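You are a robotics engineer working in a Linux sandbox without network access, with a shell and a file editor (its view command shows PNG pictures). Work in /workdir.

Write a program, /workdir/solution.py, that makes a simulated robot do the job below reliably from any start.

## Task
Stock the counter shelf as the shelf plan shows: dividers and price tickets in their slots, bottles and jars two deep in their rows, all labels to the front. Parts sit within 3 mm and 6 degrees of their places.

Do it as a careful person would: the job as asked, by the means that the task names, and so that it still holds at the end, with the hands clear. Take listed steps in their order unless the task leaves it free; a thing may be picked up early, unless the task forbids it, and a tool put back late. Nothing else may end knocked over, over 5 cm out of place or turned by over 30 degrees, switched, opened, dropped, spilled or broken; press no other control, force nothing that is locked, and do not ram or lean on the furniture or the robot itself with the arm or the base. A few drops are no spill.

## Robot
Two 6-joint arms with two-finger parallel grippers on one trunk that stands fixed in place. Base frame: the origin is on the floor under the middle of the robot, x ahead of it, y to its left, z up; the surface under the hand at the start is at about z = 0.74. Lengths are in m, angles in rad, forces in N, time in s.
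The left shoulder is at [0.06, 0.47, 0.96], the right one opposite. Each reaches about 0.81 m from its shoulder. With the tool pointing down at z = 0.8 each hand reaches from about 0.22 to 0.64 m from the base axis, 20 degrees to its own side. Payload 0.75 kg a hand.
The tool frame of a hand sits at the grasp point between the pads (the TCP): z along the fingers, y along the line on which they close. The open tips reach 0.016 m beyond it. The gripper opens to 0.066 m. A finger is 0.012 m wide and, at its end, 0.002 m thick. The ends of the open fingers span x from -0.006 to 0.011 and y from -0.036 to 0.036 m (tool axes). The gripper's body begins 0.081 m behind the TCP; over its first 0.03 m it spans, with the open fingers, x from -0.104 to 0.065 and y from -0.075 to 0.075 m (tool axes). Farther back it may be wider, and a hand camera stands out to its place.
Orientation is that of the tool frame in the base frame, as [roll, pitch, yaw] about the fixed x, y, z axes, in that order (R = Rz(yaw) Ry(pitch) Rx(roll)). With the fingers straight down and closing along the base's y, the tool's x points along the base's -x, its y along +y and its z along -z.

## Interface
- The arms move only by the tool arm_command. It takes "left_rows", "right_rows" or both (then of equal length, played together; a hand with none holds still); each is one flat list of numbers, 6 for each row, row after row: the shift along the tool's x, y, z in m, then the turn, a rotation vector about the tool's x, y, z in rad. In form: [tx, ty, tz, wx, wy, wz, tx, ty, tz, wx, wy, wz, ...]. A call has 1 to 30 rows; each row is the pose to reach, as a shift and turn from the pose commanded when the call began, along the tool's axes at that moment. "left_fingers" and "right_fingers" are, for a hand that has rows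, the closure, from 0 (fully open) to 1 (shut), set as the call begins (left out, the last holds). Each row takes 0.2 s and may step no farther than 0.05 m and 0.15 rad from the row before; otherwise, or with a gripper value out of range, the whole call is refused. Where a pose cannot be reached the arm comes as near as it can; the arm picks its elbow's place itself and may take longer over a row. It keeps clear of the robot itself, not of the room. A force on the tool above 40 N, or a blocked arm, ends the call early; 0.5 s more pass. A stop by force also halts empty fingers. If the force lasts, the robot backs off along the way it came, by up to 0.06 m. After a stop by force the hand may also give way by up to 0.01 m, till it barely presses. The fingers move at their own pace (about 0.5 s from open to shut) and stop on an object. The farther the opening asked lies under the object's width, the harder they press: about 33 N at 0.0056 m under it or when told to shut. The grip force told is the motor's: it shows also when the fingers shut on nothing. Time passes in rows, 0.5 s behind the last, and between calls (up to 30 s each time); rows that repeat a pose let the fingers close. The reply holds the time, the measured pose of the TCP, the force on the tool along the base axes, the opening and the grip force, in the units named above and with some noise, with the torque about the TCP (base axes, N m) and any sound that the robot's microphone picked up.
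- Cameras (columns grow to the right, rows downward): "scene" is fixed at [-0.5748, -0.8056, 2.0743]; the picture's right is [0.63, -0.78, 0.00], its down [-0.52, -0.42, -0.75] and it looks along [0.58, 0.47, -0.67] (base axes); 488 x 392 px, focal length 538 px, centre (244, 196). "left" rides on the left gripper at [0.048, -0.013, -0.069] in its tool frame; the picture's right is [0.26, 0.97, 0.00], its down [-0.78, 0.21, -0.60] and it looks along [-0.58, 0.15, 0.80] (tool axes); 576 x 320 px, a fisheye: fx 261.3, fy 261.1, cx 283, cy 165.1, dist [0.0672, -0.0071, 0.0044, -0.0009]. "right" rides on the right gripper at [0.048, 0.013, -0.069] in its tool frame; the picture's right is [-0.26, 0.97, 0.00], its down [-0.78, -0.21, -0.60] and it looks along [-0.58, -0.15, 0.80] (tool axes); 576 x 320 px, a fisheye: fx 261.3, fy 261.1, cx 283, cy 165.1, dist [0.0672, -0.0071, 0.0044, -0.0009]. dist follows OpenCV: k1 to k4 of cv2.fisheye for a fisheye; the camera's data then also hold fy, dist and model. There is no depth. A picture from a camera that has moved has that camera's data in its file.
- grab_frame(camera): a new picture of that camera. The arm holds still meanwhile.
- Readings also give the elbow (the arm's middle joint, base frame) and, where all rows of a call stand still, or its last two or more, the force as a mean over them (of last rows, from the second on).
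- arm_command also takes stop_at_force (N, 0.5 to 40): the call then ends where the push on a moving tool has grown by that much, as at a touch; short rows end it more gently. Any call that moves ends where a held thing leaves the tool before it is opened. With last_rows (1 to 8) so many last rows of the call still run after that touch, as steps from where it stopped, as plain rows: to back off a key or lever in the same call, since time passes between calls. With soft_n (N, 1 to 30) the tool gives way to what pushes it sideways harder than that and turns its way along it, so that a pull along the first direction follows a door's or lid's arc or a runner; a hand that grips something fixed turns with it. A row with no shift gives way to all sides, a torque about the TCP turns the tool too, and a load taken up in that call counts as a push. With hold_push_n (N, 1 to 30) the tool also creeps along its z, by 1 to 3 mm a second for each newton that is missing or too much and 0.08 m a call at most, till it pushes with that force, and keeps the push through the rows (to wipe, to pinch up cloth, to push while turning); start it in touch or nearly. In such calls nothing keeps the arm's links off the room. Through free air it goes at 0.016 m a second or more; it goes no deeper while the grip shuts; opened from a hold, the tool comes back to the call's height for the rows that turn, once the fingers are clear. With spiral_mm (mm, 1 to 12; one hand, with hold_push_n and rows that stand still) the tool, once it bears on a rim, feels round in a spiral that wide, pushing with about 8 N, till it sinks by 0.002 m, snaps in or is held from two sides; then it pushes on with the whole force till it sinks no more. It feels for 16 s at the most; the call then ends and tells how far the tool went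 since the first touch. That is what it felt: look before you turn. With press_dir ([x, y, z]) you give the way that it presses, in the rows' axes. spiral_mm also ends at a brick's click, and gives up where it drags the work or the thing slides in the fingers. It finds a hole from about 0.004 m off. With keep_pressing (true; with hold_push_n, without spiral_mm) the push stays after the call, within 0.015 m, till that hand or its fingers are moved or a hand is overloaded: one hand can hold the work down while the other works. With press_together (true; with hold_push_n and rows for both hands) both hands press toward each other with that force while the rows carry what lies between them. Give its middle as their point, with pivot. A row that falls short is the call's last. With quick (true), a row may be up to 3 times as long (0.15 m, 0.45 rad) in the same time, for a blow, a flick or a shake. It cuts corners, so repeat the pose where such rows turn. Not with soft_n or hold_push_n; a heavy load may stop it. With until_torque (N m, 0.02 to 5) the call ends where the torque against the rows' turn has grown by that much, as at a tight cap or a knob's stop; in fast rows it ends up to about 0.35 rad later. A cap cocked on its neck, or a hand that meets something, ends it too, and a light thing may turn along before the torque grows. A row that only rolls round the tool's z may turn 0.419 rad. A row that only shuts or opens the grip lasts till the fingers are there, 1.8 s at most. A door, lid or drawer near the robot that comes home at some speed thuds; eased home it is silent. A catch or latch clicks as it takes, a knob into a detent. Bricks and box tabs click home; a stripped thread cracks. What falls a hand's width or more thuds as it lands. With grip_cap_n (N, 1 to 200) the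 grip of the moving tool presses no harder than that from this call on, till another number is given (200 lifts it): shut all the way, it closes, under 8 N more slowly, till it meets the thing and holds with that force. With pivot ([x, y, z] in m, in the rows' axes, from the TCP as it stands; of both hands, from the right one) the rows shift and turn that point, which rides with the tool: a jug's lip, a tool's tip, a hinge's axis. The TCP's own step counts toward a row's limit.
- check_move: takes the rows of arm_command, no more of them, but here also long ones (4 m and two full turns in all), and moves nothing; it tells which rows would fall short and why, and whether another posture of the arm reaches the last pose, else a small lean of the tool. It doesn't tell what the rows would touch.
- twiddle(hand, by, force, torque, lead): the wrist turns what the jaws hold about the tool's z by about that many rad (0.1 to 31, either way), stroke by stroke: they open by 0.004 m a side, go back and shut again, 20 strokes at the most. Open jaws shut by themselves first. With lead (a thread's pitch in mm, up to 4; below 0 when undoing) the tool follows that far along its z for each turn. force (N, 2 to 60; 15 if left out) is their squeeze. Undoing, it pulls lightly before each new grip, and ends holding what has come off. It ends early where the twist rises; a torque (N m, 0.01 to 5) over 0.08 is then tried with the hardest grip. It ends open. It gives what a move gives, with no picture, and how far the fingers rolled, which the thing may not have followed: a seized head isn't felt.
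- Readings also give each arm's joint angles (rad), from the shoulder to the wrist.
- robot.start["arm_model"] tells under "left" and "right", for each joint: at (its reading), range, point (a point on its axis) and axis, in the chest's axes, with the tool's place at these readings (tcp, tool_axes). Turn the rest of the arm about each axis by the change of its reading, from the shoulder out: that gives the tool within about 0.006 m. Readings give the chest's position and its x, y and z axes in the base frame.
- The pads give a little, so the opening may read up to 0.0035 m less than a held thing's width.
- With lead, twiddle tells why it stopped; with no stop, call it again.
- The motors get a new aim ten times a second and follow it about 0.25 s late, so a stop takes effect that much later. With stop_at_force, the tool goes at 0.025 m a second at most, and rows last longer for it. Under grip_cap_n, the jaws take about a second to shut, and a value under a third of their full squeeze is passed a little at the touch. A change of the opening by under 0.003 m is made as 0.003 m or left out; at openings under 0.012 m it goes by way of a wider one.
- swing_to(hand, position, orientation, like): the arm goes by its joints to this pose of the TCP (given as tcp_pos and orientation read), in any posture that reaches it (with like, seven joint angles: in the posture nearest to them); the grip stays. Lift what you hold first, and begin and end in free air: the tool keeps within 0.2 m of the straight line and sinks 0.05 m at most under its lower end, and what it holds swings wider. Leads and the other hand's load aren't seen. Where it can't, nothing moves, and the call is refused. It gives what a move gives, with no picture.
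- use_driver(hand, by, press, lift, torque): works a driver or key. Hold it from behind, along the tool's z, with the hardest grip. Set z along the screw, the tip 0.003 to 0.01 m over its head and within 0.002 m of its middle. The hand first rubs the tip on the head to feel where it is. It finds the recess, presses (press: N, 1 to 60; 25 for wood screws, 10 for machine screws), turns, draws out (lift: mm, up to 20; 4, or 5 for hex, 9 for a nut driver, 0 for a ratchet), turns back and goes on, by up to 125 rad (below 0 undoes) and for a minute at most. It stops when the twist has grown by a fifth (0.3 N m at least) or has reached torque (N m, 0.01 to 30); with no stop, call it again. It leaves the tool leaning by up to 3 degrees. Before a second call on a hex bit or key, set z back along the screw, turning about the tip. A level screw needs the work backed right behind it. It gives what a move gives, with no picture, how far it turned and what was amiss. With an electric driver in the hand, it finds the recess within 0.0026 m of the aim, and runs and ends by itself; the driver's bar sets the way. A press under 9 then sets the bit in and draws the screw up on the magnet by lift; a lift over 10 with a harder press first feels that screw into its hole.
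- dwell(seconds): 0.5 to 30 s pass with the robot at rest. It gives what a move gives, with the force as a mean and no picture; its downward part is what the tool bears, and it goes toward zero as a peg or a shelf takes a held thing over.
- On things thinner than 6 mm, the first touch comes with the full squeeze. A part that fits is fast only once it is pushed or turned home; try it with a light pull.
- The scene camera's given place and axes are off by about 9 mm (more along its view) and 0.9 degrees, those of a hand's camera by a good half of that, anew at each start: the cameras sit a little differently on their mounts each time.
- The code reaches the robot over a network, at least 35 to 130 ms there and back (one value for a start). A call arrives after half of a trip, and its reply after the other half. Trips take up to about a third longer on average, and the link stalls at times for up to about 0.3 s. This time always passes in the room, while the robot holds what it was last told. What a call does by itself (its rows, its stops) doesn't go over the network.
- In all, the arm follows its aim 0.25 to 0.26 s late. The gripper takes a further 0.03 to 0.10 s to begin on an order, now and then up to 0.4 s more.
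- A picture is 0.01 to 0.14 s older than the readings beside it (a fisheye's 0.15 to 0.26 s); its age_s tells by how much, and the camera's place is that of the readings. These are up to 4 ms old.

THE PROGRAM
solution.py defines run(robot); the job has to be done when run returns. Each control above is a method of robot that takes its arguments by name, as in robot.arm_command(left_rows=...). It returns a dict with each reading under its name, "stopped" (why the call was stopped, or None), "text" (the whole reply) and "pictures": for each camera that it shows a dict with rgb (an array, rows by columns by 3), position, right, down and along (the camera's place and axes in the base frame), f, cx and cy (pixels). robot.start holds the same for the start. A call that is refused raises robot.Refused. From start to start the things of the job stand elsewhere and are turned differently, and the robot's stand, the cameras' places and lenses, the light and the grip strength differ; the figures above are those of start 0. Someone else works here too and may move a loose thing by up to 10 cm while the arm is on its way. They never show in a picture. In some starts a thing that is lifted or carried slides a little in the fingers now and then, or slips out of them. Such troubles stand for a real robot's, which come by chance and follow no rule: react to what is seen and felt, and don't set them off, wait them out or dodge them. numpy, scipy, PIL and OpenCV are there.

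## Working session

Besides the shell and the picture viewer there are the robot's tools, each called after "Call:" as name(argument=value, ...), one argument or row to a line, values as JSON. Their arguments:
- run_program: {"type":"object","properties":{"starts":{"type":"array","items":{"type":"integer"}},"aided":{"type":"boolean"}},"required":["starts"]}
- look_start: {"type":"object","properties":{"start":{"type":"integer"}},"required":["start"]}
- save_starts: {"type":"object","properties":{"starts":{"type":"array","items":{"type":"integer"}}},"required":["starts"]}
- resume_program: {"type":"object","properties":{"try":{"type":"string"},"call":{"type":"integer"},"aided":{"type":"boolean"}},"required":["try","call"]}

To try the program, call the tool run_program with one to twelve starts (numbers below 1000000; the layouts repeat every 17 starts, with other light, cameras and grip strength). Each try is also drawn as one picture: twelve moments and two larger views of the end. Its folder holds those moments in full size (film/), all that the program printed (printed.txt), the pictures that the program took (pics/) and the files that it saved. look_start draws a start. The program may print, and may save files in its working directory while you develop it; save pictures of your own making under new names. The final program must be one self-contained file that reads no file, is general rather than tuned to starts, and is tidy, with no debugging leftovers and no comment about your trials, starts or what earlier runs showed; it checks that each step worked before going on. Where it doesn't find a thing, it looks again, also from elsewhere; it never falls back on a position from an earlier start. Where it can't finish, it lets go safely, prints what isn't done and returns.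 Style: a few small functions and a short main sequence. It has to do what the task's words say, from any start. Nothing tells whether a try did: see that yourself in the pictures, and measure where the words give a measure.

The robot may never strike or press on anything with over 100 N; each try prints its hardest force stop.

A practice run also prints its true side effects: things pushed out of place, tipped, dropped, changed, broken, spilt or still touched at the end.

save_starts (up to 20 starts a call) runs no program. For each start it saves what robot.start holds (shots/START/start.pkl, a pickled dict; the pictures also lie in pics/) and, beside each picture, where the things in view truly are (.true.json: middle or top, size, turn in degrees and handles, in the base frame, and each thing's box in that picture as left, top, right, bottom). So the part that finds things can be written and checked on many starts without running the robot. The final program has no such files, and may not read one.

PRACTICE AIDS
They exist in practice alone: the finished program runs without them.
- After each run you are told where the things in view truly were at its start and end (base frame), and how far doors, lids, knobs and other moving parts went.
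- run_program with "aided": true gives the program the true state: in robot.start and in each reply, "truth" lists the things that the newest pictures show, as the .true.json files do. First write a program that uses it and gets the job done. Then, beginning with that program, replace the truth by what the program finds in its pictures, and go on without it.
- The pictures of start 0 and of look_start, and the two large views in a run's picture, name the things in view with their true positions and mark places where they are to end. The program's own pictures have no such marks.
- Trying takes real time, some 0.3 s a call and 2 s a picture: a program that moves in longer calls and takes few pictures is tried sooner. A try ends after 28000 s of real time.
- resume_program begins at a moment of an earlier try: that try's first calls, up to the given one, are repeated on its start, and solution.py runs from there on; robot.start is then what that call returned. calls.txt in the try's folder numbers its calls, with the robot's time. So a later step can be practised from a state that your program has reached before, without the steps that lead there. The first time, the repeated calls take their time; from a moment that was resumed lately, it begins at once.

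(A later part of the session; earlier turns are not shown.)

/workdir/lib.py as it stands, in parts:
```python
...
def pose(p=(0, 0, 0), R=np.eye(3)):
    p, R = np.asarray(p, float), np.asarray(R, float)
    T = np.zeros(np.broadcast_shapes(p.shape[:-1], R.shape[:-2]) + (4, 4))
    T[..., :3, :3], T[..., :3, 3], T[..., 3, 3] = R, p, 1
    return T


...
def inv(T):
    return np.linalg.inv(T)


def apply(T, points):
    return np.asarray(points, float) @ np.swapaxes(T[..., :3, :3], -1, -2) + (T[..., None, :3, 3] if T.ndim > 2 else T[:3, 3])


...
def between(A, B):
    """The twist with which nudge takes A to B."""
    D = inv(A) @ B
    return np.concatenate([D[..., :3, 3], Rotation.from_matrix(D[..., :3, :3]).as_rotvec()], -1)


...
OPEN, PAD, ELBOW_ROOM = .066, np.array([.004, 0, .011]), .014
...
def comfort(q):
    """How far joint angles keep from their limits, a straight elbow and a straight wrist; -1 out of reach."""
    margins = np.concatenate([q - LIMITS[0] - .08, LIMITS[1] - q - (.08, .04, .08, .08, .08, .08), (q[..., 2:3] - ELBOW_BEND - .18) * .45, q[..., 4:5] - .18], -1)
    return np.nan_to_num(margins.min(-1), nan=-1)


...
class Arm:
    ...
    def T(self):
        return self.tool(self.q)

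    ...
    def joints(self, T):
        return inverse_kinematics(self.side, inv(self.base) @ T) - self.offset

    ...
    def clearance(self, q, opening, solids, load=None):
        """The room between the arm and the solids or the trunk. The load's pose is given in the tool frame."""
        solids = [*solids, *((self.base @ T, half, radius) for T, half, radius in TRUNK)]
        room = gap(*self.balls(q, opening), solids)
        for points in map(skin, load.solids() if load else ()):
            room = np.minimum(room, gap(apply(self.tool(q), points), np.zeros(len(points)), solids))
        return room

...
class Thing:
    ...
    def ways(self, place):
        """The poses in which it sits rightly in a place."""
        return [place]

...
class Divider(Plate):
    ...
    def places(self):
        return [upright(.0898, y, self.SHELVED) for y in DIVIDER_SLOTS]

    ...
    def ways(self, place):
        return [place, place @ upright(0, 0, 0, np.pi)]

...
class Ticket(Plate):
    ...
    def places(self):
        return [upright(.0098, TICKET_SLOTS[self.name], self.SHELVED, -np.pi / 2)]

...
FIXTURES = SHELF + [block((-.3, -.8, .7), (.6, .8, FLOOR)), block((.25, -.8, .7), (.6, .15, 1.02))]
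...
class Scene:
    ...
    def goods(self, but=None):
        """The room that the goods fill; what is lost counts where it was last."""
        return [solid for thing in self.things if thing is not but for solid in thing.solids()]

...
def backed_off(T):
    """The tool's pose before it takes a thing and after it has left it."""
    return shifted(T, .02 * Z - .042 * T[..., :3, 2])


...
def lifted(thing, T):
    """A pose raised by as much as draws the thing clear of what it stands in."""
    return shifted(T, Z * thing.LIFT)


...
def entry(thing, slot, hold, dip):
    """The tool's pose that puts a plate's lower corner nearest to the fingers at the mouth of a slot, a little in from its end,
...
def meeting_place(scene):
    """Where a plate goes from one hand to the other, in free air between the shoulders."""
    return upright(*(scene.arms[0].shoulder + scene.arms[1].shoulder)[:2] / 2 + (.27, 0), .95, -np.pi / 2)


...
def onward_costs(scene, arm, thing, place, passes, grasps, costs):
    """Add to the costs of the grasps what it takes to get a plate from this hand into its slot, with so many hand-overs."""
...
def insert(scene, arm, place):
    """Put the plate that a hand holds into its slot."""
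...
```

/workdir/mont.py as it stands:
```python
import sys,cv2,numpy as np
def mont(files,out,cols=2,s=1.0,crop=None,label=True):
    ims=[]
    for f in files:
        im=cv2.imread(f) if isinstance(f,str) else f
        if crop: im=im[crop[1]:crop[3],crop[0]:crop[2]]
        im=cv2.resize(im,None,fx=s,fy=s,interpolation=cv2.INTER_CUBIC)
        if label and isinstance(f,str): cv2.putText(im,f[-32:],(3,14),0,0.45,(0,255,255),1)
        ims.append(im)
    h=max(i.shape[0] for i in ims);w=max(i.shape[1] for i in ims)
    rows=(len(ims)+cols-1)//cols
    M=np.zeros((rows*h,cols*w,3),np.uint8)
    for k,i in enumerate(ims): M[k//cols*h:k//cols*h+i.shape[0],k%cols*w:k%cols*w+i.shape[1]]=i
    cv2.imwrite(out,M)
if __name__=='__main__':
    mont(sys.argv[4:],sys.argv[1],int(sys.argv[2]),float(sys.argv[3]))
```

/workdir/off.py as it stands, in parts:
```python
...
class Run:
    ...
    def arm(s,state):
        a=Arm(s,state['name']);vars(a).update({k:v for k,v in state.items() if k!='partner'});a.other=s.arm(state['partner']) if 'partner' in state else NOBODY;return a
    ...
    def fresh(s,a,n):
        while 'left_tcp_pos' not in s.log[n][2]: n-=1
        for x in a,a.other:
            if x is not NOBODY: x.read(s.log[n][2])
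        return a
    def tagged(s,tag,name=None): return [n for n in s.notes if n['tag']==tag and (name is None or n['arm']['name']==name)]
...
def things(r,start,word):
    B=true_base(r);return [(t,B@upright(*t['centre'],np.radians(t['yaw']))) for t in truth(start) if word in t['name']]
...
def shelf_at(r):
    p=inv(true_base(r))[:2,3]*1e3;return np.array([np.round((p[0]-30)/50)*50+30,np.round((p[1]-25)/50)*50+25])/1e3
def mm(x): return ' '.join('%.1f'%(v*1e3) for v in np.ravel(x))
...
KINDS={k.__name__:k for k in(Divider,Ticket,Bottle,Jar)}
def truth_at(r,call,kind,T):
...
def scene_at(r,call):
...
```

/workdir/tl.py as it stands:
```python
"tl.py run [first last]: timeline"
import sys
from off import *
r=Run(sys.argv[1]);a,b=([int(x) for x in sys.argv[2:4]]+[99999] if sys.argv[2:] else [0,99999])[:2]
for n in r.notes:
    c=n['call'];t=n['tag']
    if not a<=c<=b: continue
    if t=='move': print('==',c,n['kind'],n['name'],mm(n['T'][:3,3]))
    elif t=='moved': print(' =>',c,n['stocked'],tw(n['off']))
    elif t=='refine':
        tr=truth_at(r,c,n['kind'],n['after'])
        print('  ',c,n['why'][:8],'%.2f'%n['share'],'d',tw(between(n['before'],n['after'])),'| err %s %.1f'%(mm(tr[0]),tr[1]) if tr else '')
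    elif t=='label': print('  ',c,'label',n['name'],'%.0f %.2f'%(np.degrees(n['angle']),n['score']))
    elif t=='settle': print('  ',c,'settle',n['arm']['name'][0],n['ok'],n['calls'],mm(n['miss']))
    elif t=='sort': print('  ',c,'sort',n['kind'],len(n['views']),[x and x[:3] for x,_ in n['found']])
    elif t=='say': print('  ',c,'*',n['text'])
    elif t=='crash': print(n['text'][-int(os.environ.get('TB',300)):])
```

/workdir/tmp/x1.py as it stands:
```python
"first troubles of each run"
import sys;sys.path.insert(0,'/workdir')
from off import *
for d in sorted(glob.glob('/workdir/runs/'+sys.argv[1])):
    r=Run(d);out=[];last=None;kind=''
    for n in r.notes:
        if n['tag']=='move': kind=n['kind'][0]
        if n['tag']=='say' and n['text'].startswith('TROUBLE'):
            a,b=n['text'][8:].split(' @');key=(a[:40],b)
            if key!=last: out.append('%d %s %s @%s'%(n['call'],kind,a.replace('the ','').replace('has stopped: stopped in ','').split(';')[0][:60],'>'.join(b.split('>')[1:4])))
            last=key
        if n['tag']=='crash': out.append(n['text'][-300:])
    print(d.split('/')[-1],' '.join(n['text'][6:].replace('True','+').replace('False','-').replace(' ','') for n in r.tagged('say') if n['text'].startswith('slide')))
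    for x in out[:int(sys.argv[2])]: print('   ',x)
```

View /workdir/tmp/a.png

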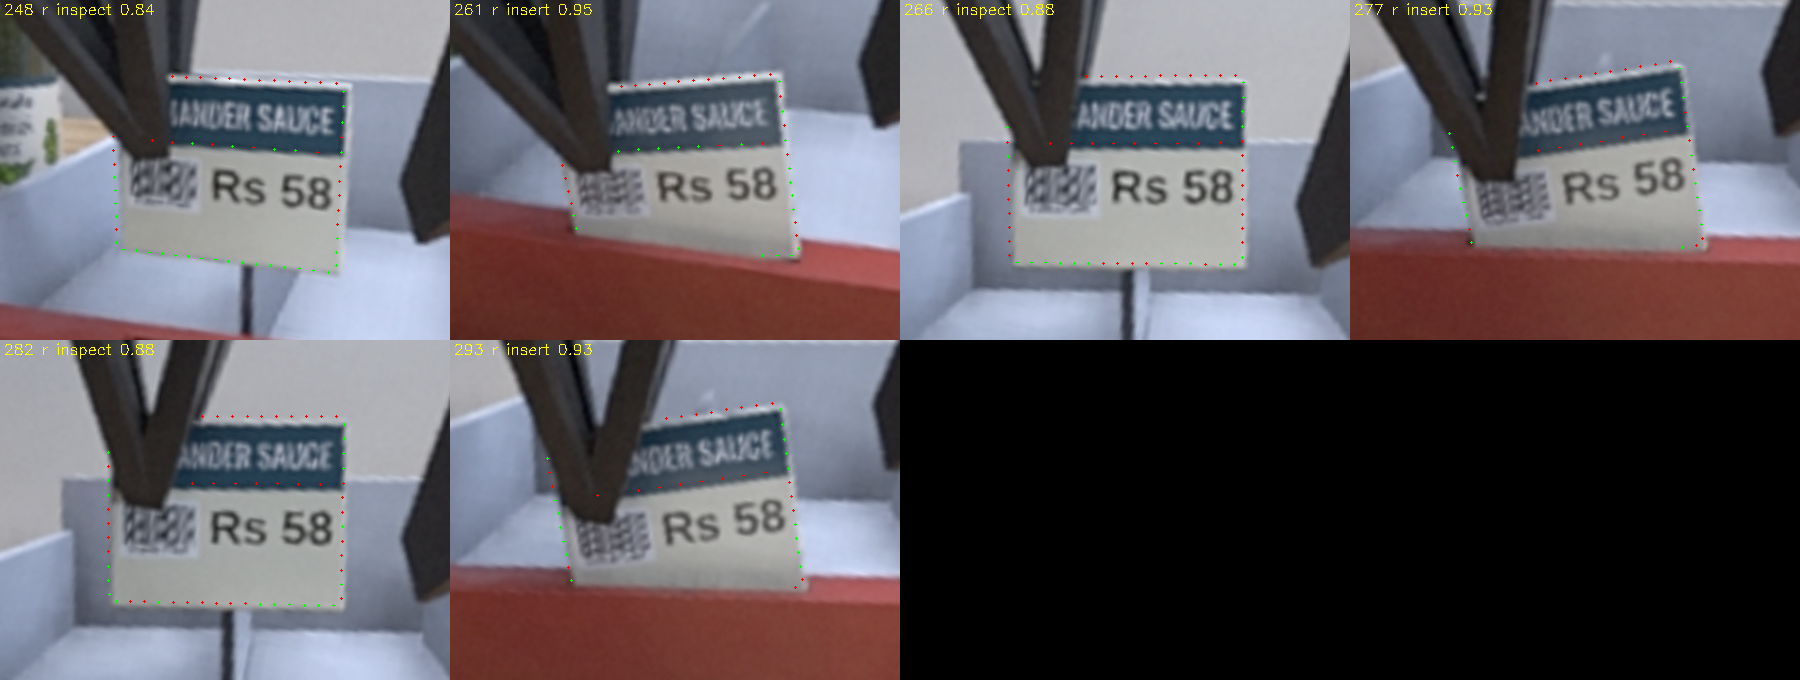

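```bash
cd /workdir; export OMP_NUM_THREADS=1 OPENBLAS_NUM_THREADS=1; cat > tmp/s1.py <<'E'
"one line per slide: grip offset, result, in-hand slip, true final"
import sys;sys.path.insert(0,'/workdir')
from off import *
kind=sys.argv[2]
for d in sorted(glob.glob('/workdir/runs/'+sys.argv[1])):
    r=Run(d);sh=shelf_at(r);cur=None;arm=None;out=[]
    for i,n in enumerate(r.notes):
        if n['tag']=='move': cur=n
        if n['tag']=='refine' and n['holder']: arm=r.arm(n['holder']);arm.hold=inv(arm.T)@n['after'];T0=n['after']
        if n['tag']=='say' and n['text'].startswith('slide') and cur['kind']==kind:
            pad=apply(inv(arm.hold),PAD);ax=inv(arm.hold)[:3,2]
            nx=next((m for m in r.notes[i:i+6] if m['tag']=='refine' and m['call']<=n['call']+2),None)
            t=truth_at(r,n['call'],kind,pose(min(KINDS[kind](T0,cur['name']).places(),key=lambda p:np.linalg.norm(p[:2,3]-T0[:2,3]))[:3,3]))
            out.append('%d %s %s %s pad %.0f %.0f lean %.0f | slip %s | true %s t%s'%(n['call'],(cur['name'] or '')[:3],n['text'][6],n['text'][8],pad[0]*1e3,pad[2]*1e3,np.degrees(np.arctan2(ax[0],-ax[2])),'%.0f'%np.degrees(between(nx['before'],nx['after'])[4]) if nx else '-',mm(-t[0]) if t else '',t and t[2].get('tilt')))
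    print(d.split('/')[-1]);print('\n'.join('   '+o for o in out[:int(sys.argv[3])]))
E
python3 tmp/s1.py '01[89]*' Ticket 9
```

```text
018_start34
   234 tan r F pad -2 -9 lean -6 | slip - | true 0.2 -3.0 16.0 t7
   249 tan r F pad -2 -13 lean -5 | slip - | true 0.2 -2.0 13.0 t7
   262 tan r F pad -3 -13 lean -5 | slip - | true 0.2 -4.0 13.0 t8
018_start37
   219 her l T pad 0 -12 lean 16 | slip 0 | true 0.2 -0.0 0.0 t1
   252 che r T pad -2 -9 lean -10 | slip -0 | true 0.2 -0.0 0.0 t0
   282 cor l T pad -20 -10 lean 5 | slip -0 | true 0.2 0.0 0.0 t0
   302 cor l T pad -20 -10 lean 5 | slip -0 | true 0.2 0.0 0.0 t0
   330 tan l T pad -0 -17 lean 15 | slip 1 | true 0.2 -0.0 0.0 t0
018_start38
   257 her r T pad -1 -12 lean 0 | slip 0 | true 0.2 0.0 0.0 t0
   276 her r T pad 0 -15 lean 1 | slip -0 | true 0.2 0.0 0.0 t0
   304 che r T pad -1 -9 lean -0 | slip 0 | true 0.2 1.0 0.0 t0
   330 cor r T pad 20 -14 lean -20 | slip 0 | true 0.2 -0.0 0.0 t0
   357 tan r F pad -1 -10 lean -0 | slip - | true 4.2 2.0 12.0 t1
   371 tan r T pad -0 -13 lean -0 | slip 0 | true 0.2 -0.0 0.0 t0
018_start42
   237 tan r T pad 1 -15 lean -15 | slip -0 | true 0.2 -0.0 0.0 t0
   267 cor l T pad -17 -12 lean 10 | slip -1 | true 0.2 -0.0 0.0 t1
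   296 che r T pad 0 -17 lean 0 | slip 0 | true 0.2 1.0 0.0 t0
   324 her r T pad 1 -17 lean -15 | slip -1 | true 0.2 1.0 0.0 t0
018_start44
   289 her r T pad 1 -14 lean -26 | slip 1 | true 0.2 -0.0 1.0 t1
   317 che r T pad -3 -16 lean -40 | slip -0 | true 0.2 -0.0 0.0 t0
   346 cor l T pad -19 -11 lean 4 | slip -0 | true 0.2 -0.0 0.0 t0
   374 tan l F pad 1 -15 lean 40 | slip - | true 0.2 4.0 13.0 t7
   392 tan l T pad 3 -11 lean 36 | slip 1 | true 1.2 -1.0 0.0 t1
018_start47
   230 tan r T pad -3 -9 lean -1 | slip 0 | true 0.2 1.0 0.0 t0
   256 cor l T pad -18 -12 lean 10 | slip -0 | true 0.2 -1.0 0.0 t0
   290 che r T pad -1 -11 lean -0 | slip 0 | true 0.2 0.0 0.0 t0
   320 her r T pad -2 -11 lean -0 | slip 0 | true 0.2 -0.0 0.0 t0
019_start52
   230 tan l F pad -0 -16 lean 10 | slip - | true 1.2 2.0 7.0 t7
   247 tan l T pad -0 -17 lean 4 | slip -4 | true 0.2 1.0 2.0 t4
   275 cor l T pad -21 -16 lean 0 | slip -2 | true 0.2 -0.0 1.0 t2
   300 che r T pad -1 -16 lean 0 | slip 1 | true 1.2 1.0 0.0 t1
   328 her r T pad -1 -15 lean -20 | slip -0 | true 1.2 1.0 0.0 t1
019_start53
   265 tan r T pad -0 -13 lean -0 | slip 0 | true 1.2 -0.0 0.0 t1
   291 cor r F pad 19 -13 lean -5 | slip - | true 1.2 -2.0 7.0 t8
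   305 cor r F pad 19 -14 lean 1 | slip - | true 1.2 -1.0 8.0 t7
   320 cor r F pad 19 -14 lean 7 | slip - | true 1.2 -1.0 8.0 t7
   360 her r T pad 1 -14 lean -16 | slip 1 | true 1.2 0.0 1.0 t2
   690 che r T pad 10 -13 lean -35 | slip -1 | true 1.2 1.0 0.0 t1
019_start55
   280 her r F pad 1 -15 lean 0 | slip - | true 1.2 -1.0 7.0 t9
   301 her r T pad 1 -15 lean 9 | slip -1 | true 0.2 0.0 0.0 t0
   329 che r T pad 1 -13 lean 0 | slip 0 | true 0.2 0.0 0.0 t0
   357 cor r T pad 20 -12 lean -20 | slip 0 | true 0.2 -0.0 0.0 t1
   385 tan r T pad 3 -13 lean -1 | slip 4 | true 0.2 -1.0 2.0 t4
019_start56
   211 tan l T pad 0 -18 lean 5 | slip 0 | true 0.2 -1.0 0.0 t0
   242 cor l T pad -22 -16 lean 0 | slip -1 | true 0.2 0.0 0.0 t1
   269 che r T pad -0 -17 lean -15 | slip -0 | true 1.2 1.0 0.0 t1
   295 her l T pad -3 -14 lean 15 | slip 0 | true 0.2 -0.0 0.0 t1
   326 her l T pad -1 -14 lean 26 | slip -2 | true 0.2 1.0 1.0 t3
019_start58
   269 her r T pad 1 -14 lean -15 | slip 0 | true 0.2 -0.0 0.0 t1
   300 che r T pad 1 -15 lean -0 | slip 1 | true 0.2 0.0 0.0 t1
   331 cor l T pad -17 -8 lean 26 | slip -0 | true 0.2 -0.0 0.0 t1
   359 tan r F pad 1 -14 lean -5 | slip - | true 1.2 1.0 9.0 t6
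   377 tan r F pad 0 -14 lean 0 | slip - | true 1.2 3.0 10.0 t5
   396 tan r F pad 1 -15 lean 4 | slip - | true 1.2 1.0 10.0 t4
   415 tan r F pad 1 -14 lean 8 | slip - | true 1.2 2.0 9.0 t6
019_start59
   232 tan r T pad -0 -12 lean -16 | slip -0 | true 1.2 1.0 0.0 t1
   260 cor l T pad -20 -16 lean 10 | slip -9 | true 1.2 2.0 6.0 t9
   276 cor l T pad -20 -16 lean 1 | slip -9 | true 1.2 3.0 6.0 t9
   292 cor l T pad -20 -17 lean -7 | slip -9 | true 1.2 3.0 6.0 t9
   364 che r T pad -0 -14 lean -6 | slip -0 | true 1.2 1.0 0.0 t1
   422 her r T pad -13 -17 lean -30 | slip -0 | true 1.2 1.0 0.0 t1
019_start61
   294 her r F pad 11 -11 lean -25 | slip - | true 1.2 1.0 8.0 t8
   310 her r T pad 11 -11 lean -19 | slip 4 | true 0.2 -1.0 2.0 t4
   338 che r T pad -5 -14 lean -40 | slip -1 | true 0.2 -0.0 0.0 t0
   373 cor l T pad -22 -6 lean 24 | slip -0 | true 1.2 -0.0 0.0 t1
   430 tan l T pad -11 -14 lean 29 | slip -4 | true 1.2 1.0 2.0 t4
019_start62
   262 tan l T pad 12 -15 lean 42 | slip 2 | true 1.2 -1.0 1.0 t2
   288 cor l T pad -21 -17 lean -1 | slip -9 | true 1.2 3.0 6.0 t10
   302 cor l T pad -21 -18 lean -11 | slip -4 | true 0.2 2.0 2.0 t5
   343 che r T pad 10 -11 lean -25 | slip 2 | true 1.2 -0.0 1.0 t3
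   387 her r F pad 10 -11 lean -29 | slip - | true 1.2 -0.0 7.0 t9
   400 her r F pad 10 -11 lean -21 | slip - | true 2.2 -2.0 6.0 t10
   459 her r F pad 8 -11 lean -25 | slip - | true 1.2 1.0 7.0 t10
   475 her r F pad 9 -12 lean -16 | slip - | true 1.2 -2.0 7.0 t9
   519 her r F pad 8 -12 lean -25 | slip - | true 1.2 1.0 8.0 t9
019_start63
   241 tan r T pad -1 -12 lean -21 | slip -0 | true 1.2 1.0 0.0 t1
   268 cor l T pad -21 -16 lean 5 | slip -8 | true 1.2 2.0 7.0 t8
   283 cor l T pad -21 -16 lean -3 | slip -9 | true 1.2 1.0 7.0 t9
   298 cor l T pad -21 -17 lean -11 | slip -8 | true 1.2 3.0 6.0 t8
   346 her r T pad -0 -15 lean -35 | slip -0 | true 1.2 1.0 0.0 t1
   648 che r T pad 19 -12 lean -30 | slip -0 | true 1.2 -0.0 0.0 t1
019_start64
   236 tan r T pad -1 -14 lean -1 | slip 0 | true 1.2 1.0 0.0 t1
   267 cor l T pad -21 -16 lean 10 | slip -11 | true 1.2 -0.0 7.0 t11
   285 cor l T pad -21 -17 lean -0 | slip -1 | true 0.2 -0.0 0.0 t1
   314 che r T pad -0 -14 lean 0 | slip 0 | true 1.2 0.0 0.0 t1
   344 her r F pad 1 -16 lean 0 | slip - | true 1.2 -2.0 6.0 t12
   361 her r T pad 1 -16 lean 12 | slip 1 | true 0.2 -0.0 0.0 t0
   377 her r F pad 1 -16 lean 12 | slip - | true 1.2 -3.0 5.0 t11
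   393 her r F pad 1 -17 lean 23 | slip - | true 1.2 -3.0 5.0 t11
   407 her r F pad 1 -18 lean 35 | slip - | true 1.2 -3.0 6.0 t9
019_start65
   269 her r T pad 1 -18 lean -25 | slip 0 | true 0.2 0.0 0.0 t1
   299 che r T pad 1 -14 lean -5 | slip 0 | true 0.2 -0.0 0.0 t1
   328 cor l T pad -19 -12 lean 5 | slip -0 | true 0.2 -0.0 0.0 t1
   353 tan r T pad 2 -11 lean -10 | slip -0 | true 0.2 -0.0 0.0 t1
019_start67
   245 her r T pad 0 -15 lean -10 | slip 0 | true 0.2 -0.0 1.0 t1
   274 her r T pad -0 -14 lean -25 | slip -0 | true 0.2 1.0 0.0 t0
   304 che r T pad 1 -15 lean 0 | slip -0 | true 0.2 0.0 0.0 t0
   330 cor l T pad -21 -17 lean 5 | slip -8 | true 1.2 3.0 6.0 t8
   345 cor l T pad -21 -17 lean -2 | slip -8 | true 1.2 2.0 7.0 t8
   363 cor l F pad -20 -18 lean -10 | slip - | true 1.2 -0.0 8.0 t8
   381 cor l T pad -21 -18 lean -16 | slip -4 | true 0.2 2.0 3.0 t5
```

```bash
cd /workdir; export OMP_NUM_THREADS=1 OPENBLAS_NUM_THREADS=1; cat > tmp/s2.py <<'E'
"per slide: corner's (along-INSET, aside, depth) goal>is for the last moves"
import sys;sys.path.insert(0,'/workdir')
from off import *
kind=sys.argv[2];N=int(sys.argv[4]) if sys.argv[4:] else 5
for d in sorted(glob.glob('/workdir/runs/'+sys.argv[1])):
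    r=Run(d);cur=None;arm=None;out=[];F=[]
    for i,n in enumerate(r.notes):
        if n['tag']=='move': cur=n
        if n['tag']=='settle': arm=r.arm(n['arm']);F=[]
        if n['tag']=='follow': F.append(n)
        if n['tag']=='say' and n['text'].startswith('slide') and cur['kind']==kind:
            th=KINDS[kind](arm.T@arm.hold,cur['name']);slot=min([w for p in th.places() for w in th.ways(p)],key=lambda p:np.linalg.norm(p-th.T))
            tool,corner,along=entry(th,slot,arm.hold,th.DIP);axes=np.array([along,slot[:3,1],-Z])
            c=lambda q:(axes@(apply(arm.tool(q),corner)-apply(tool,corner))-(th.INSET,0,0))*1e3
            out.append('%d %s%s '%(n['call'],n['text'][6],n['text'][8])+' '.join('[%.0f,%.0f %s]'%(c(f['q'])[0],c(f['q'])[2],'%+.0f'%(c(f['q'])-c(f['target']))[2]+'^v'[int(f['heading'][1]>0)]) for f in F[-N:]))
    print(d.split('/')[-1]);print('\n'.join('   '+o for o in out[:int(sys.argv[3])]))
E
python3 tmp/s2.py '018*' Ticket 9; python3 tmp/s2.py '019_start5[2368]' Ticket 5; python3 tmp/s2.py '019_start6[24]' Ticket 7
```

```text
018_start34
   234 rF [-5,-0 -2v] [-6,2 -2v] [-6,3 -2v] [-8,7 +1v] [-7,2 -4^]
   249 rF [-7,-0 +1v] [-7,-0 -1v] [-6,2 +0v] [-6,4 -0v] [-6,2 -4^]
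   262 rF [-8,1 +2v] [-9,6 +5v] [-9,2 -4^]
018_start37
   219 lT [-6,4 +4v] [-7,8 +3v] [1,5 -1v] [-0,10 -1v] [1,13 -3^]
   252 rT [-6,3 -0v] [-6,4 -2^] [-1,5 -2v] [-1,9 -2v] [0,15 -1^]
   282 lT [-6,3 -2v] [-6,3 -2^] [0,5 -1^] [-0,9 -1v] [-0,15 -1v]
   302 lT [-3,6 -1v] [-3,6 +0^] [-0,6 -1^] [-0,8 -3v] [-0,14 -2v]
   330 lT [-5,3 -2v] [-7,3 -2^] [-0,5 -2^] [-0,7 -4v] [-1,11 -5v]
018_start38
   257 rT [-5,3 -3v] [-5,3 -2^] [-2,6 -1v] [-3,10 -1v] [-1,15 -1^]
   276 rT [-5,3 -0v] [-4,6 -0v] [-1,7 +0^] [-1,9 -1v] [-1,12 -4v]
   304 rT [-7,4 +2v] [-6,6 +0v] [-2,7 +0v] [-3,11 +0v] [-1,15 -1^]
   330 rT [-4,6 +4v] [-4,6 -0^] [-1,7 +0^] [-1,7 -3v] [-1,12 -4v]
   357 rF [-7,3 +3v] [-6,3 -3^] [1,3 -4v] [1,3 -8v] [2,2 -14^]
   371 rT [-7,4 +2v] [-7,4 -1^] [1,6 -1v] [0,11 +0v] [2,12 -4^]
018_start42
   237 rT [-5,3 +1v] [-4,6 -0v] [-1,4 -3^] [-2,7 -4v] [-1,11 -5v]
   267 lT [-5,3 -2v] [-5,3 -2^] [1,6 -1^] [0,8 -3v] [1,15 -1v]
   296 rT [-5,3 -0v] [-4,6 +1v] [-1,5 -1^] [-2,8 -3v] [-2,11 -5v]
   324 rT [-6,3 -0v] [-5,6 +0v] [-1,5 -2^] [-1,9 -2v] [-1,11 -5v]
018_start44
   289 rT [-4,5 +3v] [-3,6 +0v] [-1,7 +1^] [-1,9 -2v] [-1,11 -5v]
   317 rT [-7,4 +1v] [-7,5 -1^] [1,6 -1v] [-0,10 -0v] [1,11 -5v]
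   346 lT [-4,3 -3v] [-4,4 -2^] [1,4 -3^] [-0,7 -4v] [1,15 -1v]
   374 lF [-6,-1 +0v] [-6,1 +0v] [-6,1 -1v] [-6,3 -0v] [-5,2 -4^]
   392 lT [-7,7 +5v] [-6,4 -1^] [1,4 -3v] [-0,7 -4^] [0,12 -4^]
018_start47
   230 rT [-9,6 +4v] [-9,5 -1^] [-1,7 -0v] [-2,10 -1v] [-1,14 -2^]
   256 lT [-5,4 +0v] [-4,6 +0^] [1,6 -1^] [1,8 -3v] [1,15 -1v]
   290 rT [-7,3 -3v] [-8,4 -2^] [-2,7 +0v] [-2,11 -0v] [-1,14 -2^]
   320 rT [-7,3 -2v] [-7,5 -1^] [-2,6 -1v] [-2,9 -2v] [-1,14 -2^]
019_start52
   230 lF [-4,5 +2v] [-4,8 +2v] [-2,10 +4v] [-1,10 -0v] [2,5 -11v]
   247 lT [-4,5 +3v] [-4,8 +2v] [-2,10 +3v] [-2,10 -1v] [1,10 -6v]
   275 lT [-6,4 +1v] [-7,5 -1v] [-0,10 +4v] [-0,11 +0v] [0,11 -5v]
   300 rT [-7,3 +1v] [-8,5 -1v] [-1,6 -1v] [-1,10 -1v] [-0,13 -3v]
   328 rT [-7,3 -0v] [-7,5 -0v] [-1,6 -1v] [-1,9 -2v] [0,12 -4v]
019_start53
   265 rT [-6,4 +0v] [-7,5 -1v] [0,5 -2v] [-1,12 +1v] [1,12 -4v]
   291 rF [-5,4 +1v] [-5,5 -0v] [-1,11 +5v] [-1,11 +1v] [2,7 -9v]
   305 rF [-5,3 +1v] [-5,5 -0v] [-2,12 +5v] [-2,12 +1v] [2,7 -9v]
   320 rF [-4,4 +2v] [-4,7 +1v] [-2,11 +5v] [-1,11 +0v] [1,7 -9v]
   360 rT [-5,3 -0v] [-5,5 -1v] [-1,8 +1v] [-1,9 -2v] [-1,11 -5v]
019_start56
   211 lT [-9,4 +2v] [-8,9 +3v] [1,6 -0v] [0,11 -0v] [1,14 -2v]
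   242 lT [-4,5 -0v] [-4,6 +0v] [-1,8 +1v] [-1,9 -2v] [-1,12 -4v]
   269 rT [-8,5 -0v] [-9,6 +1v] [-0,5 -2v] [-2,12 +1v] [1,13 -3v]
   295 lT [-4,4 +2v] [-4,6 +0v] [-2,12 +5v] [-2,12 +1v] [-1,12 -4v]
   326 lT [-4,5 +0v] [-4,7 +1v] [-2,10 +4v] [-2,10 -0v] [-0,11 -5v]
019_start58
   269 rT [-4,4 -1v] [-3,6 +0v] [-1,9 +2v] [-1,10 -1v] [-1,12 -4v]
   300 rT [-6,4 -1v] [-5,5 -1v] [-1,10 +4v] [-1,11 +0v] [-0,11 -5v]
   331 lT [-3,5 +3v] [-3,6 +0v] [-0,10 +4v] [-0,12 +1v] [0,12 -4v]
   359 rF [-5,4 +2v] [-6,4 -1v] [-4,9 +3v] [-4,10 -0v] [-1,3 -13v]
   377 rF [-5,5 +1v] [-5,7 +1v] [-4,9 +2v] [-3,10 -1v] [-1,3 -13v]
019_start62
   262 lT [-6,3 +3v] [-7,6 +1v] [0,5 -1v] [0,12 +1v] [2,12 -4v]
   288 lT [-5,4 +1v] [-4,8 +2v] [-2,12 +5v] [-2,12 +1v] [3,11 -5v]
   302 lT [-5,4 +3v] [-6,6 -0v] [-2,11 +4v] [-2,11 +0v] [1,11 -5v]
   343 rT [-5,4 -0v] [-5,6 +0v] [-1,10 +3v] [0,11 -0v] [1,11 -5v]
   387 rF [-5,4 -1v] [-6,6 +0v] [-2,11 +4v] [-1,11 -0v] [2,6 -10v]
   400 rF [-5,3 +3v] [-5,7 +2v] [-2,11 +4v] [-2,11 +0v] [3,8 -8v]
   459 rF [-5,4 +2v] [-4,6 +1v] [-1,11 +5v] [-1,11 +0v] [2,7 -9v]
019_start64
   236 rT [-7,5 -0v] [-8,7 +1v] [-0,5 -2v] [-1,11 -0v] [0,12 -4v]
   267 lT [-6,3 -0v] [-6,6 +0v] [-1,12 +5v] [-1,12 +1v] [0,10 -6v]
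   285 lT [-4,3 +1v] [-3,6 +0v] [-1,12 +5v] [-1,12 +1v] [-1,12 -4v]
   314 rT [-7,3 +1v] [-8,7 +1v] [-0,8 +1v] [-1,12 +1v] [0,13 -3v]
   344 rF [-5,4 -1v] [-5,6 -0v] [-1,10 +3v] [-1,10 -1v] [2,7 -9v]
   361 rT [-6,3 +0v] [-5,6 -0v] [-1,11 +4v] [-1,12 +1v] [-1,12 -4v]
   377 rF [-4,5 +3v] [-3,7 +1v] [-0,10 +3v] [-0,10 -1v] [4,8 -8v]
```

```bash
cd /workdir; export OMP_NUM_THREADS=1 OPENBLAS_NUM_THREADS=1; python3 tmp/s2.py '018*' Divider 6 4; python3 tmp/s2.py '019_start5*' Divider 6 4;  python3 tmp/x1.py '019_start6*' 0
```

```text
018_start34
   97 lT [-2,7 -1v] [-1,8 -1^] [-2,11 -3v] [-2,13 -5v]
   124 lT [-2,8 +1v] [-1,9 -0^] [-2,11 -3v] [-2,13 -5v]
   167 rT [-1,8 +0v] [-1,8 -1^] [-1,11 -3v] [-0,14 -4v]
   208 rT [-2,8 +0v] [-2,8 -1^] [-2,10 -4v] [-1,13 -5v]
018_start37
   97 lT [-4,7 -0v] [-2,10 +1v] [-2,11 -3v] [-1,11 -7^]
   122 lT [-1,7 -0v] [-1,8 -0^] [-2,11 -3v] [-2,13 -5v]
   148 lT [-1,8 +1^] [-1,8 -0^] [-1,11 -4v] [-1,13 -5v]
   190 rT [-1,8 -0v] [-1,9 +0^] [-1,12 -3v] [-1,14 -4v]
018_start38
   98 lT [-3,7 -1v] [-1,9 -0^] [-1,11 -3v] [-1,14 -4v]
   142 rT [-3,6 -1v] [-1,9 -0^] [-1,11 -3v] [-1,13 -5v]
   187 rT [-2,7 -0v] [-1,7 -1^] [-1,10 -4v] [-1,13 -5v]
   229 rT [-2,7 -1v] [-1,7 -2^] [-2,10 -4v] [-2,13 -5v]
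018_start42
   96 lT [-2,7 -1v] [-1,9 -0^] [-1,11 -3v] [-1,13 -5v]
   126 lT [-3,7 -0v] [-1,10 +1^] [-1,10 -4v] [-1,14 -4v]
   168 rT [-1,8 +0v] [-1,8 -0^] [-1,10 -4v] [-1,13 -5v]
   211 rT [-2,8 +0v] [-2,7 -1^] [-2,10 -4v] [-2,13 -5v]
018_start44
   94 lT [-2,6 -1^] [-1,7 -2^] [-1,11 -3v] [-1,13 -5v]
   153 lT [-2,9 +1^] [-1,9 +0^] [-1,11 -3v] [-2,14 -4v]
   199 rT [-6,8 -0v] [-1,9 -0^] [-1,10 -4v] [-1,13 -5v]
   246 rT [-3,7 -0v] [-0,8 -1^] [-0,11 -3v] [-1,13 -5v]
018_start47
   92 lT [-1,8 +1v] [-0,10 +1^] [-1,11 -3v] [-1,13 -5v]
   118 lT [-2,8 +0v] [-1,9 +1^] [-1,12 -2v] [-1,13 -5v]
   163 rT [-2,8 +0v] [-1,8 -1^] [-1,9 -5v] [-2,14 -4v]
   206 rT [-4,7 -1v] [-2,7 -2^] [-2,10 -4v] [-2,14 -4v]
019_start52
   93 lT [-3,8 +0v] [-0,9 +0v] [-0,14 -1v] [2,14 -4v]
   123 lT [-3,5 -3v] [0,7 -1v] [-0,14 -0v] [2,14 -4v]
   155 lT [-1,10 +3v] [-1,13 +4v] [-1,14 -1v] [-1,13 -5v]
   201 rT [-2,8 -0v] [-0,10 +2v] [-0,11 -3v] [-1,13 -5v]
019_start53
   98 lT [-3,6 -2v] [-1,13 +4v] [-1,14 -0v] [-1,14 -4v]
   141 rT [-7,7 -0v] [-0,7 -2v] [-1,13 -1v] [1,13 -5v]
   187 rT [-1,9 +1v] [-0,10 +1v] [-0,12 -2v] [-1,14 -4v]
   237 rT [-5,8 +0v] [-1,8 -0v] [-1,14 -0v] [1,14 -4v]
019_start55
   102 lT [-3,7 -1v] [-1,11 +3v] [-1,12 -2v] [-1,14 -4v]
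   148 rT [-0,7 -0v] [-0,10 +1v] [-1,12 -3v] [-1,13 -5v]
   163 rT [-1,7 -0v] [-0,10 +2v] [-1,11 -4v] [-1,13 -5v]
   209 rT [-6,9 +2v] [-1,10 +1v] [-1,13 -1v] [-0,13 -5v]
   253 rT [-3,7 -1v] [-0,9 +1v] [-0,11 -4v] [-1,14 -4v]
019_start56
   96 lT [-5,8 -0v] [-0,10 +1v] [-0,14 -1v] [2,14 -4v]
   125 lT [-5,8 +0v] [-0,8 -0v] [-1,14 -0v] [1,14 -4v]
   154 lT [-5,10 +2v] [-1,7 -2v] [-1,13 -1v] [1,14 -4v]
   186 lT [-2,8 +0v] [-0,10 +2v] [-0,11 -3v] [-1,14 -4v]
019_start58
   102 lT [-0,10 +3v] [-1,14 +5v] [-1,14 -0v] [-0,14 -4v]
   148 rT [-4,8 +1v] [-1,13 +4v] [-1,13 -1v] [-1,13 -5v]
   194 rT [-2,6 -1v] [-0,10 +2v] [-0,11 -3v] [-0,13 -5v]
   240 rT [-2,9 +1v] [-0,12 +3v] [-1,13 -1v] [-1,14 -4v]
019_start59
   96 lT [-3,6 -2v] [-0,12 +3v] [-0,13 -1v] [-1,14 -4v]
   121 lT [-2,8 +0v] [-0,12 +3v] [-0,12 -2v] [-0,14 -4v]
   166 rT [-8,11 +3v] [-0,9 -0v] [-1,13 -1v] [1,14 -4v]
   207 rT [-2,7 -1v] [-0,11 +3v] [-0,12 -2v] [-1,14 -4v]
019_start61 l+10 l+15 r+12 r+12 r-12 r+11 r+10 l+11 l+8
019_start62 l+8 l+14 r+14 r+13 r+15 l+9 l+10 l+8 r+14 r-14 r-8 r-9 r-11 r-13 r-11 r-9 r-9 r+9 r-10 r+14
019_start63 l+9 l+13 r+9 r+13 r+11 l+11 l+9 l+9 r+11 r+13
019_start64 l+10 l+13 r+10 r+11 r+13 l+13 l+11 r+12 r-14 r+12 r-10 r-10 r-9 r+11
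019_start65 l+13 l+12 r+13 r-10 r+13 r+14 r+13 l+9 r+9
019_start67 l+12 l+13 r+10 r+12 r+12 r+13 r+12 l+9 l+9 l-11 l+11
```

```bash
cd /workdir; export OMP_NUM_THREADS=1 OPENBLAS_NUM_THREADS=1; cat > tmp/s3.py <<'E'
import sys;sys.path.insert(0,'/workdir')
from off import *
for run,call in ('019_start59',295),('019_start63',301),('019_start53',322),('019_start58',398):
    r=Run(run);sc=scene_at(r,call);n=[n for n in r.tagged('refine') if n['call']<=call][-1]
    arm=sc.arms[n['holder']['name']=='right'];th=sc.things[n['index']];a0=r.fresh(r.arm(n['holder']),n['call']);arm.hold=inv(a0.T)@n['after'];arm.load=th;th.failures=1
    g=inv(arm.hold)[None];place=th.places()[0];S=FIXTURES+sc.goods(th)
    for nm,T in ('slot',place@g),('entry',entry(th,place,arm.hold,th.DIP)[0][None]),('meet',meeting_place(sc)@g):
        q=arm.joints(np.array([T,backed_off(T),lifted(th,T)]))[:,0]
        print(run,nm,'comfort',comfort(q),'clear',mm(arm.clearance(np.nan_to_num(q[:2]),th.OPENING,S)),q[0])
    print([onward_costs(sc,arm,th,place,p,g,np.zeros(1)) for p in range(3)])
E
python3 tmp/s3.py; python3 tl.py 019_start58 395 500 | cut -c1-150 | head -60
```

```text
019_start59 slot comfort [ 0.0543 -1.     -0.0025] clear 3.2 40.0 [ 0.7732  1.1277  0.5509 -0.2315  1.6635  2.3241]
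019_start59 entry comfort [0.1764 0.0765 0.1454] clear 9.6 40.0 [ 0.742   0.9865  0.7678 -0.1416  1.4944  2.3057]
019_start59 meet comfort [-0.2705 -1.     -1.    ] clear 40.0 40.0 [ 1.0819  1.0105  0.3397 -0.1776  2.0405  2.5803]
[array([inf]), array([inf]), array([inf])]
019_start63 slot comfort [ 0.0115 -1.     -0.0988] clear 2.9 40.0 [ 0.7411  1.1705  0.4624 -0.156   1.7413  2.3464]
019_start63 entry comfort [ 0.1529 -0.0085  0.1103] clear 9.8 40.0 [ 0.7104  1.0101  0.7156 -0.0649  1.5558  2.3396]
019_start63 meet comfort [-0.2768 -1.     -1.    ] clear 40.0 40.0 [ 1.066   0.9697  0.4172 -0.087   2.0468  2.629 ]
[array([inf]), array([inf]), array([inf])]
019_start53 slot comfort [-0.0464 -1.     -1.    ] clear 8.3 40.0 [ 0.8811  1.2284  0.3139 -0.0563  1.697   2.4127]
019_start53 entry comfort [0.1464 0.0739 0.1077] clear 12.5 40.0 [0.8532 1.0094 0.7012 0.0261 1.428  2.3909]
019_start53 meet comfort [ 0.0799 -0.2343 -0.0719] clear 40.0 40.0 [ 1.0398  0.7363  0.8245 -0.0395  1.6901  2.5736]
[array([inf]), array([inf]), array([inf])]
019_start58 slot comfort [0.1316 0.0455 0.098 ] clear 16.6 40.0 [ 0.7509  1.0491  0.6683 -0.021   1.4464  2.3656]
019_start58 entry comfort [0.2165 0.1716 0.1872] clear 29.7 40.0 [0.7179 0.9265 0.8568 0.0757 1.2918 2.3162]
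019_start58 meet comfort [ 0.1349 -0.1971 -0.0235] clear 40.0 40.0 [ 1.0493  0.756   0.7862 -0.003   1.6351  2.6551]
[array([0.487]), array([inf]), array([inf])]
   396 * slide r False 14
 => 397 False -2.2 0.7 42.4/0.6 0.8 0.1
   397 * TROUBLE the tandoori ticket does not go into its slot @move_plate>insert
== 398 Ticket tandoori 10.4 2.4 860.7
   403 inspect 0.83 d 0.8 -0.0 -0.1/0.0 3.6 0.0 | err 0.4 -0.4 0.6 -0.0
   408 settle r False 4 -0.2 -2.9 -2.4
   415 * slide r False 12
   422 inspect 0.75 d 3.0 -0.0 -0.2/-0.0 5.0 0.0 | err 1.4 -0.9 0.3 -0.1
 => 422 False 3.0 1.6 40.2/0.1 5.2 -0.1
   422 * TROUBLE the right arm does not reach that far @move_plate>insert>slide_in>line
== 423 Ticket tandoori 11.5 -3.1 858.1
 => 423 False 3.1 1.7 40.1/0.1 5.1 -0.1
   423 * TROUBLE no hand can bring the tandoori ticket to its slot @move_plate>plan_plate
== 424 Ticket tandoori 11.4 -3.2 857.8
 => 424 False 3.2 1.6 39.8/0.0 5.1 -0.1
   424 * TROUBLE no hand can bring the tandoori ticket to its slot @move_plate>plan_plate
== 425 Ticket tandoori 11.5 -3.3 857.3
 => 425 False 3.3 1.7 39.3/-0.0 5.1 -0.0
   425 * TROUBLE no hand can bring the tandoori ticket to its slot @move_plate>plan_plate
== 426 Ticket tandoori 11.7 -3.5 857.7
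 => 426 False 3.5 1.9 39.7/-0.0 5.1 -0.0
   426 * TROUBLE no hand can bring the tandoori ticket to its slot @move_plate>plan_plate
   443 sort Ticket 1 []
   445 sort Ticket 2 ['tan']
   447 sort Ticket 3 ['tan']
== 447 Ticket tandoori 10.5 0.6 818.4
 => 447 True -0.6 0.7 0.4/0.1 -0.1 0.0
== 447 Bottle coriander 184.4 361.3 940.1
   450 look_clo 0.84 d -0.5 0.6 0.0/-0.0 -0.0 -0.0 | err -0.1 0.8 0.1 41.0
   450 label coriander -39 0.94
   450 * pick l tilt 60 heading 26 cam under
   453 take 0.87 d 0.8 -0.1 -0.2/0.0 -0.0 -0.0 | err 0.5 0.3 -0.2 2.0
   455 settle l True 1 0.8 0.8 0.2
   461 inspect 0.81 d 0.0 0.0 0.0/0.0 -0.0 -0.0 | err 0.4 -0.5 0.2 1.8
   461 label coriander -4 0.92
   465 settle l True 2 -0.0 -0.1 0.1
   470 set_down 0.85 d -0.4 -0.3 0.7/0.0 -0.0 0.0 | err -0.9 0.5 0.7 1.6
   470 label coriander -3 0.77
 => 470 True -0.6 -0.9 0.7/0.0 -0.0 -3.4
== 470 Bottle coriander 203.3 287.7 940.0
   474 look_clo 0.81 d -0.1 0.6 0.2/-0.0 -0.0 -0.0 | err 0.3 0.3 0.2 86.0
   474 label coriander -85 0.94
   474 * pick l tilt 40 heading -30 cam under
   477 take 0.68 d 0.3 0.5 -0.5/0.0 -0.0 -0.0 | err 0.8 0.1 -0.3 1.0
   480 settle l True 2 0.9 -0.5 -0.3
 => 483 False -141.0 56.2 -1.2/-6.0 2.7 5.0
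   483 * TROUBLE the left arm has stopped: stopped in row 4 (left hand): the arm was blocked; the commanded pose is now the measured one @move_contain
== 485 Bottle coriander 182.5 298.8 1038.3
 => 486 False -146.9 35.3 -11.8/-12.5 5.4 4.7
   486 * TROUBLE the left arm has stopped: stopped in row 5 (left hand): the arm was blocked; the commanded pose is now the measured one @move_contain
== 488 Bottle coriander 159.3 306.5 1038.7
   492 inspect 0.61 d -0.1 -0.1 0.0/1.3 -0.9 -0.0 | err -0.2 0.2 0.4 1.1
   492 label coriander 0 0.92
   498 settle l True 4 0.1 -0.7 0.0
```

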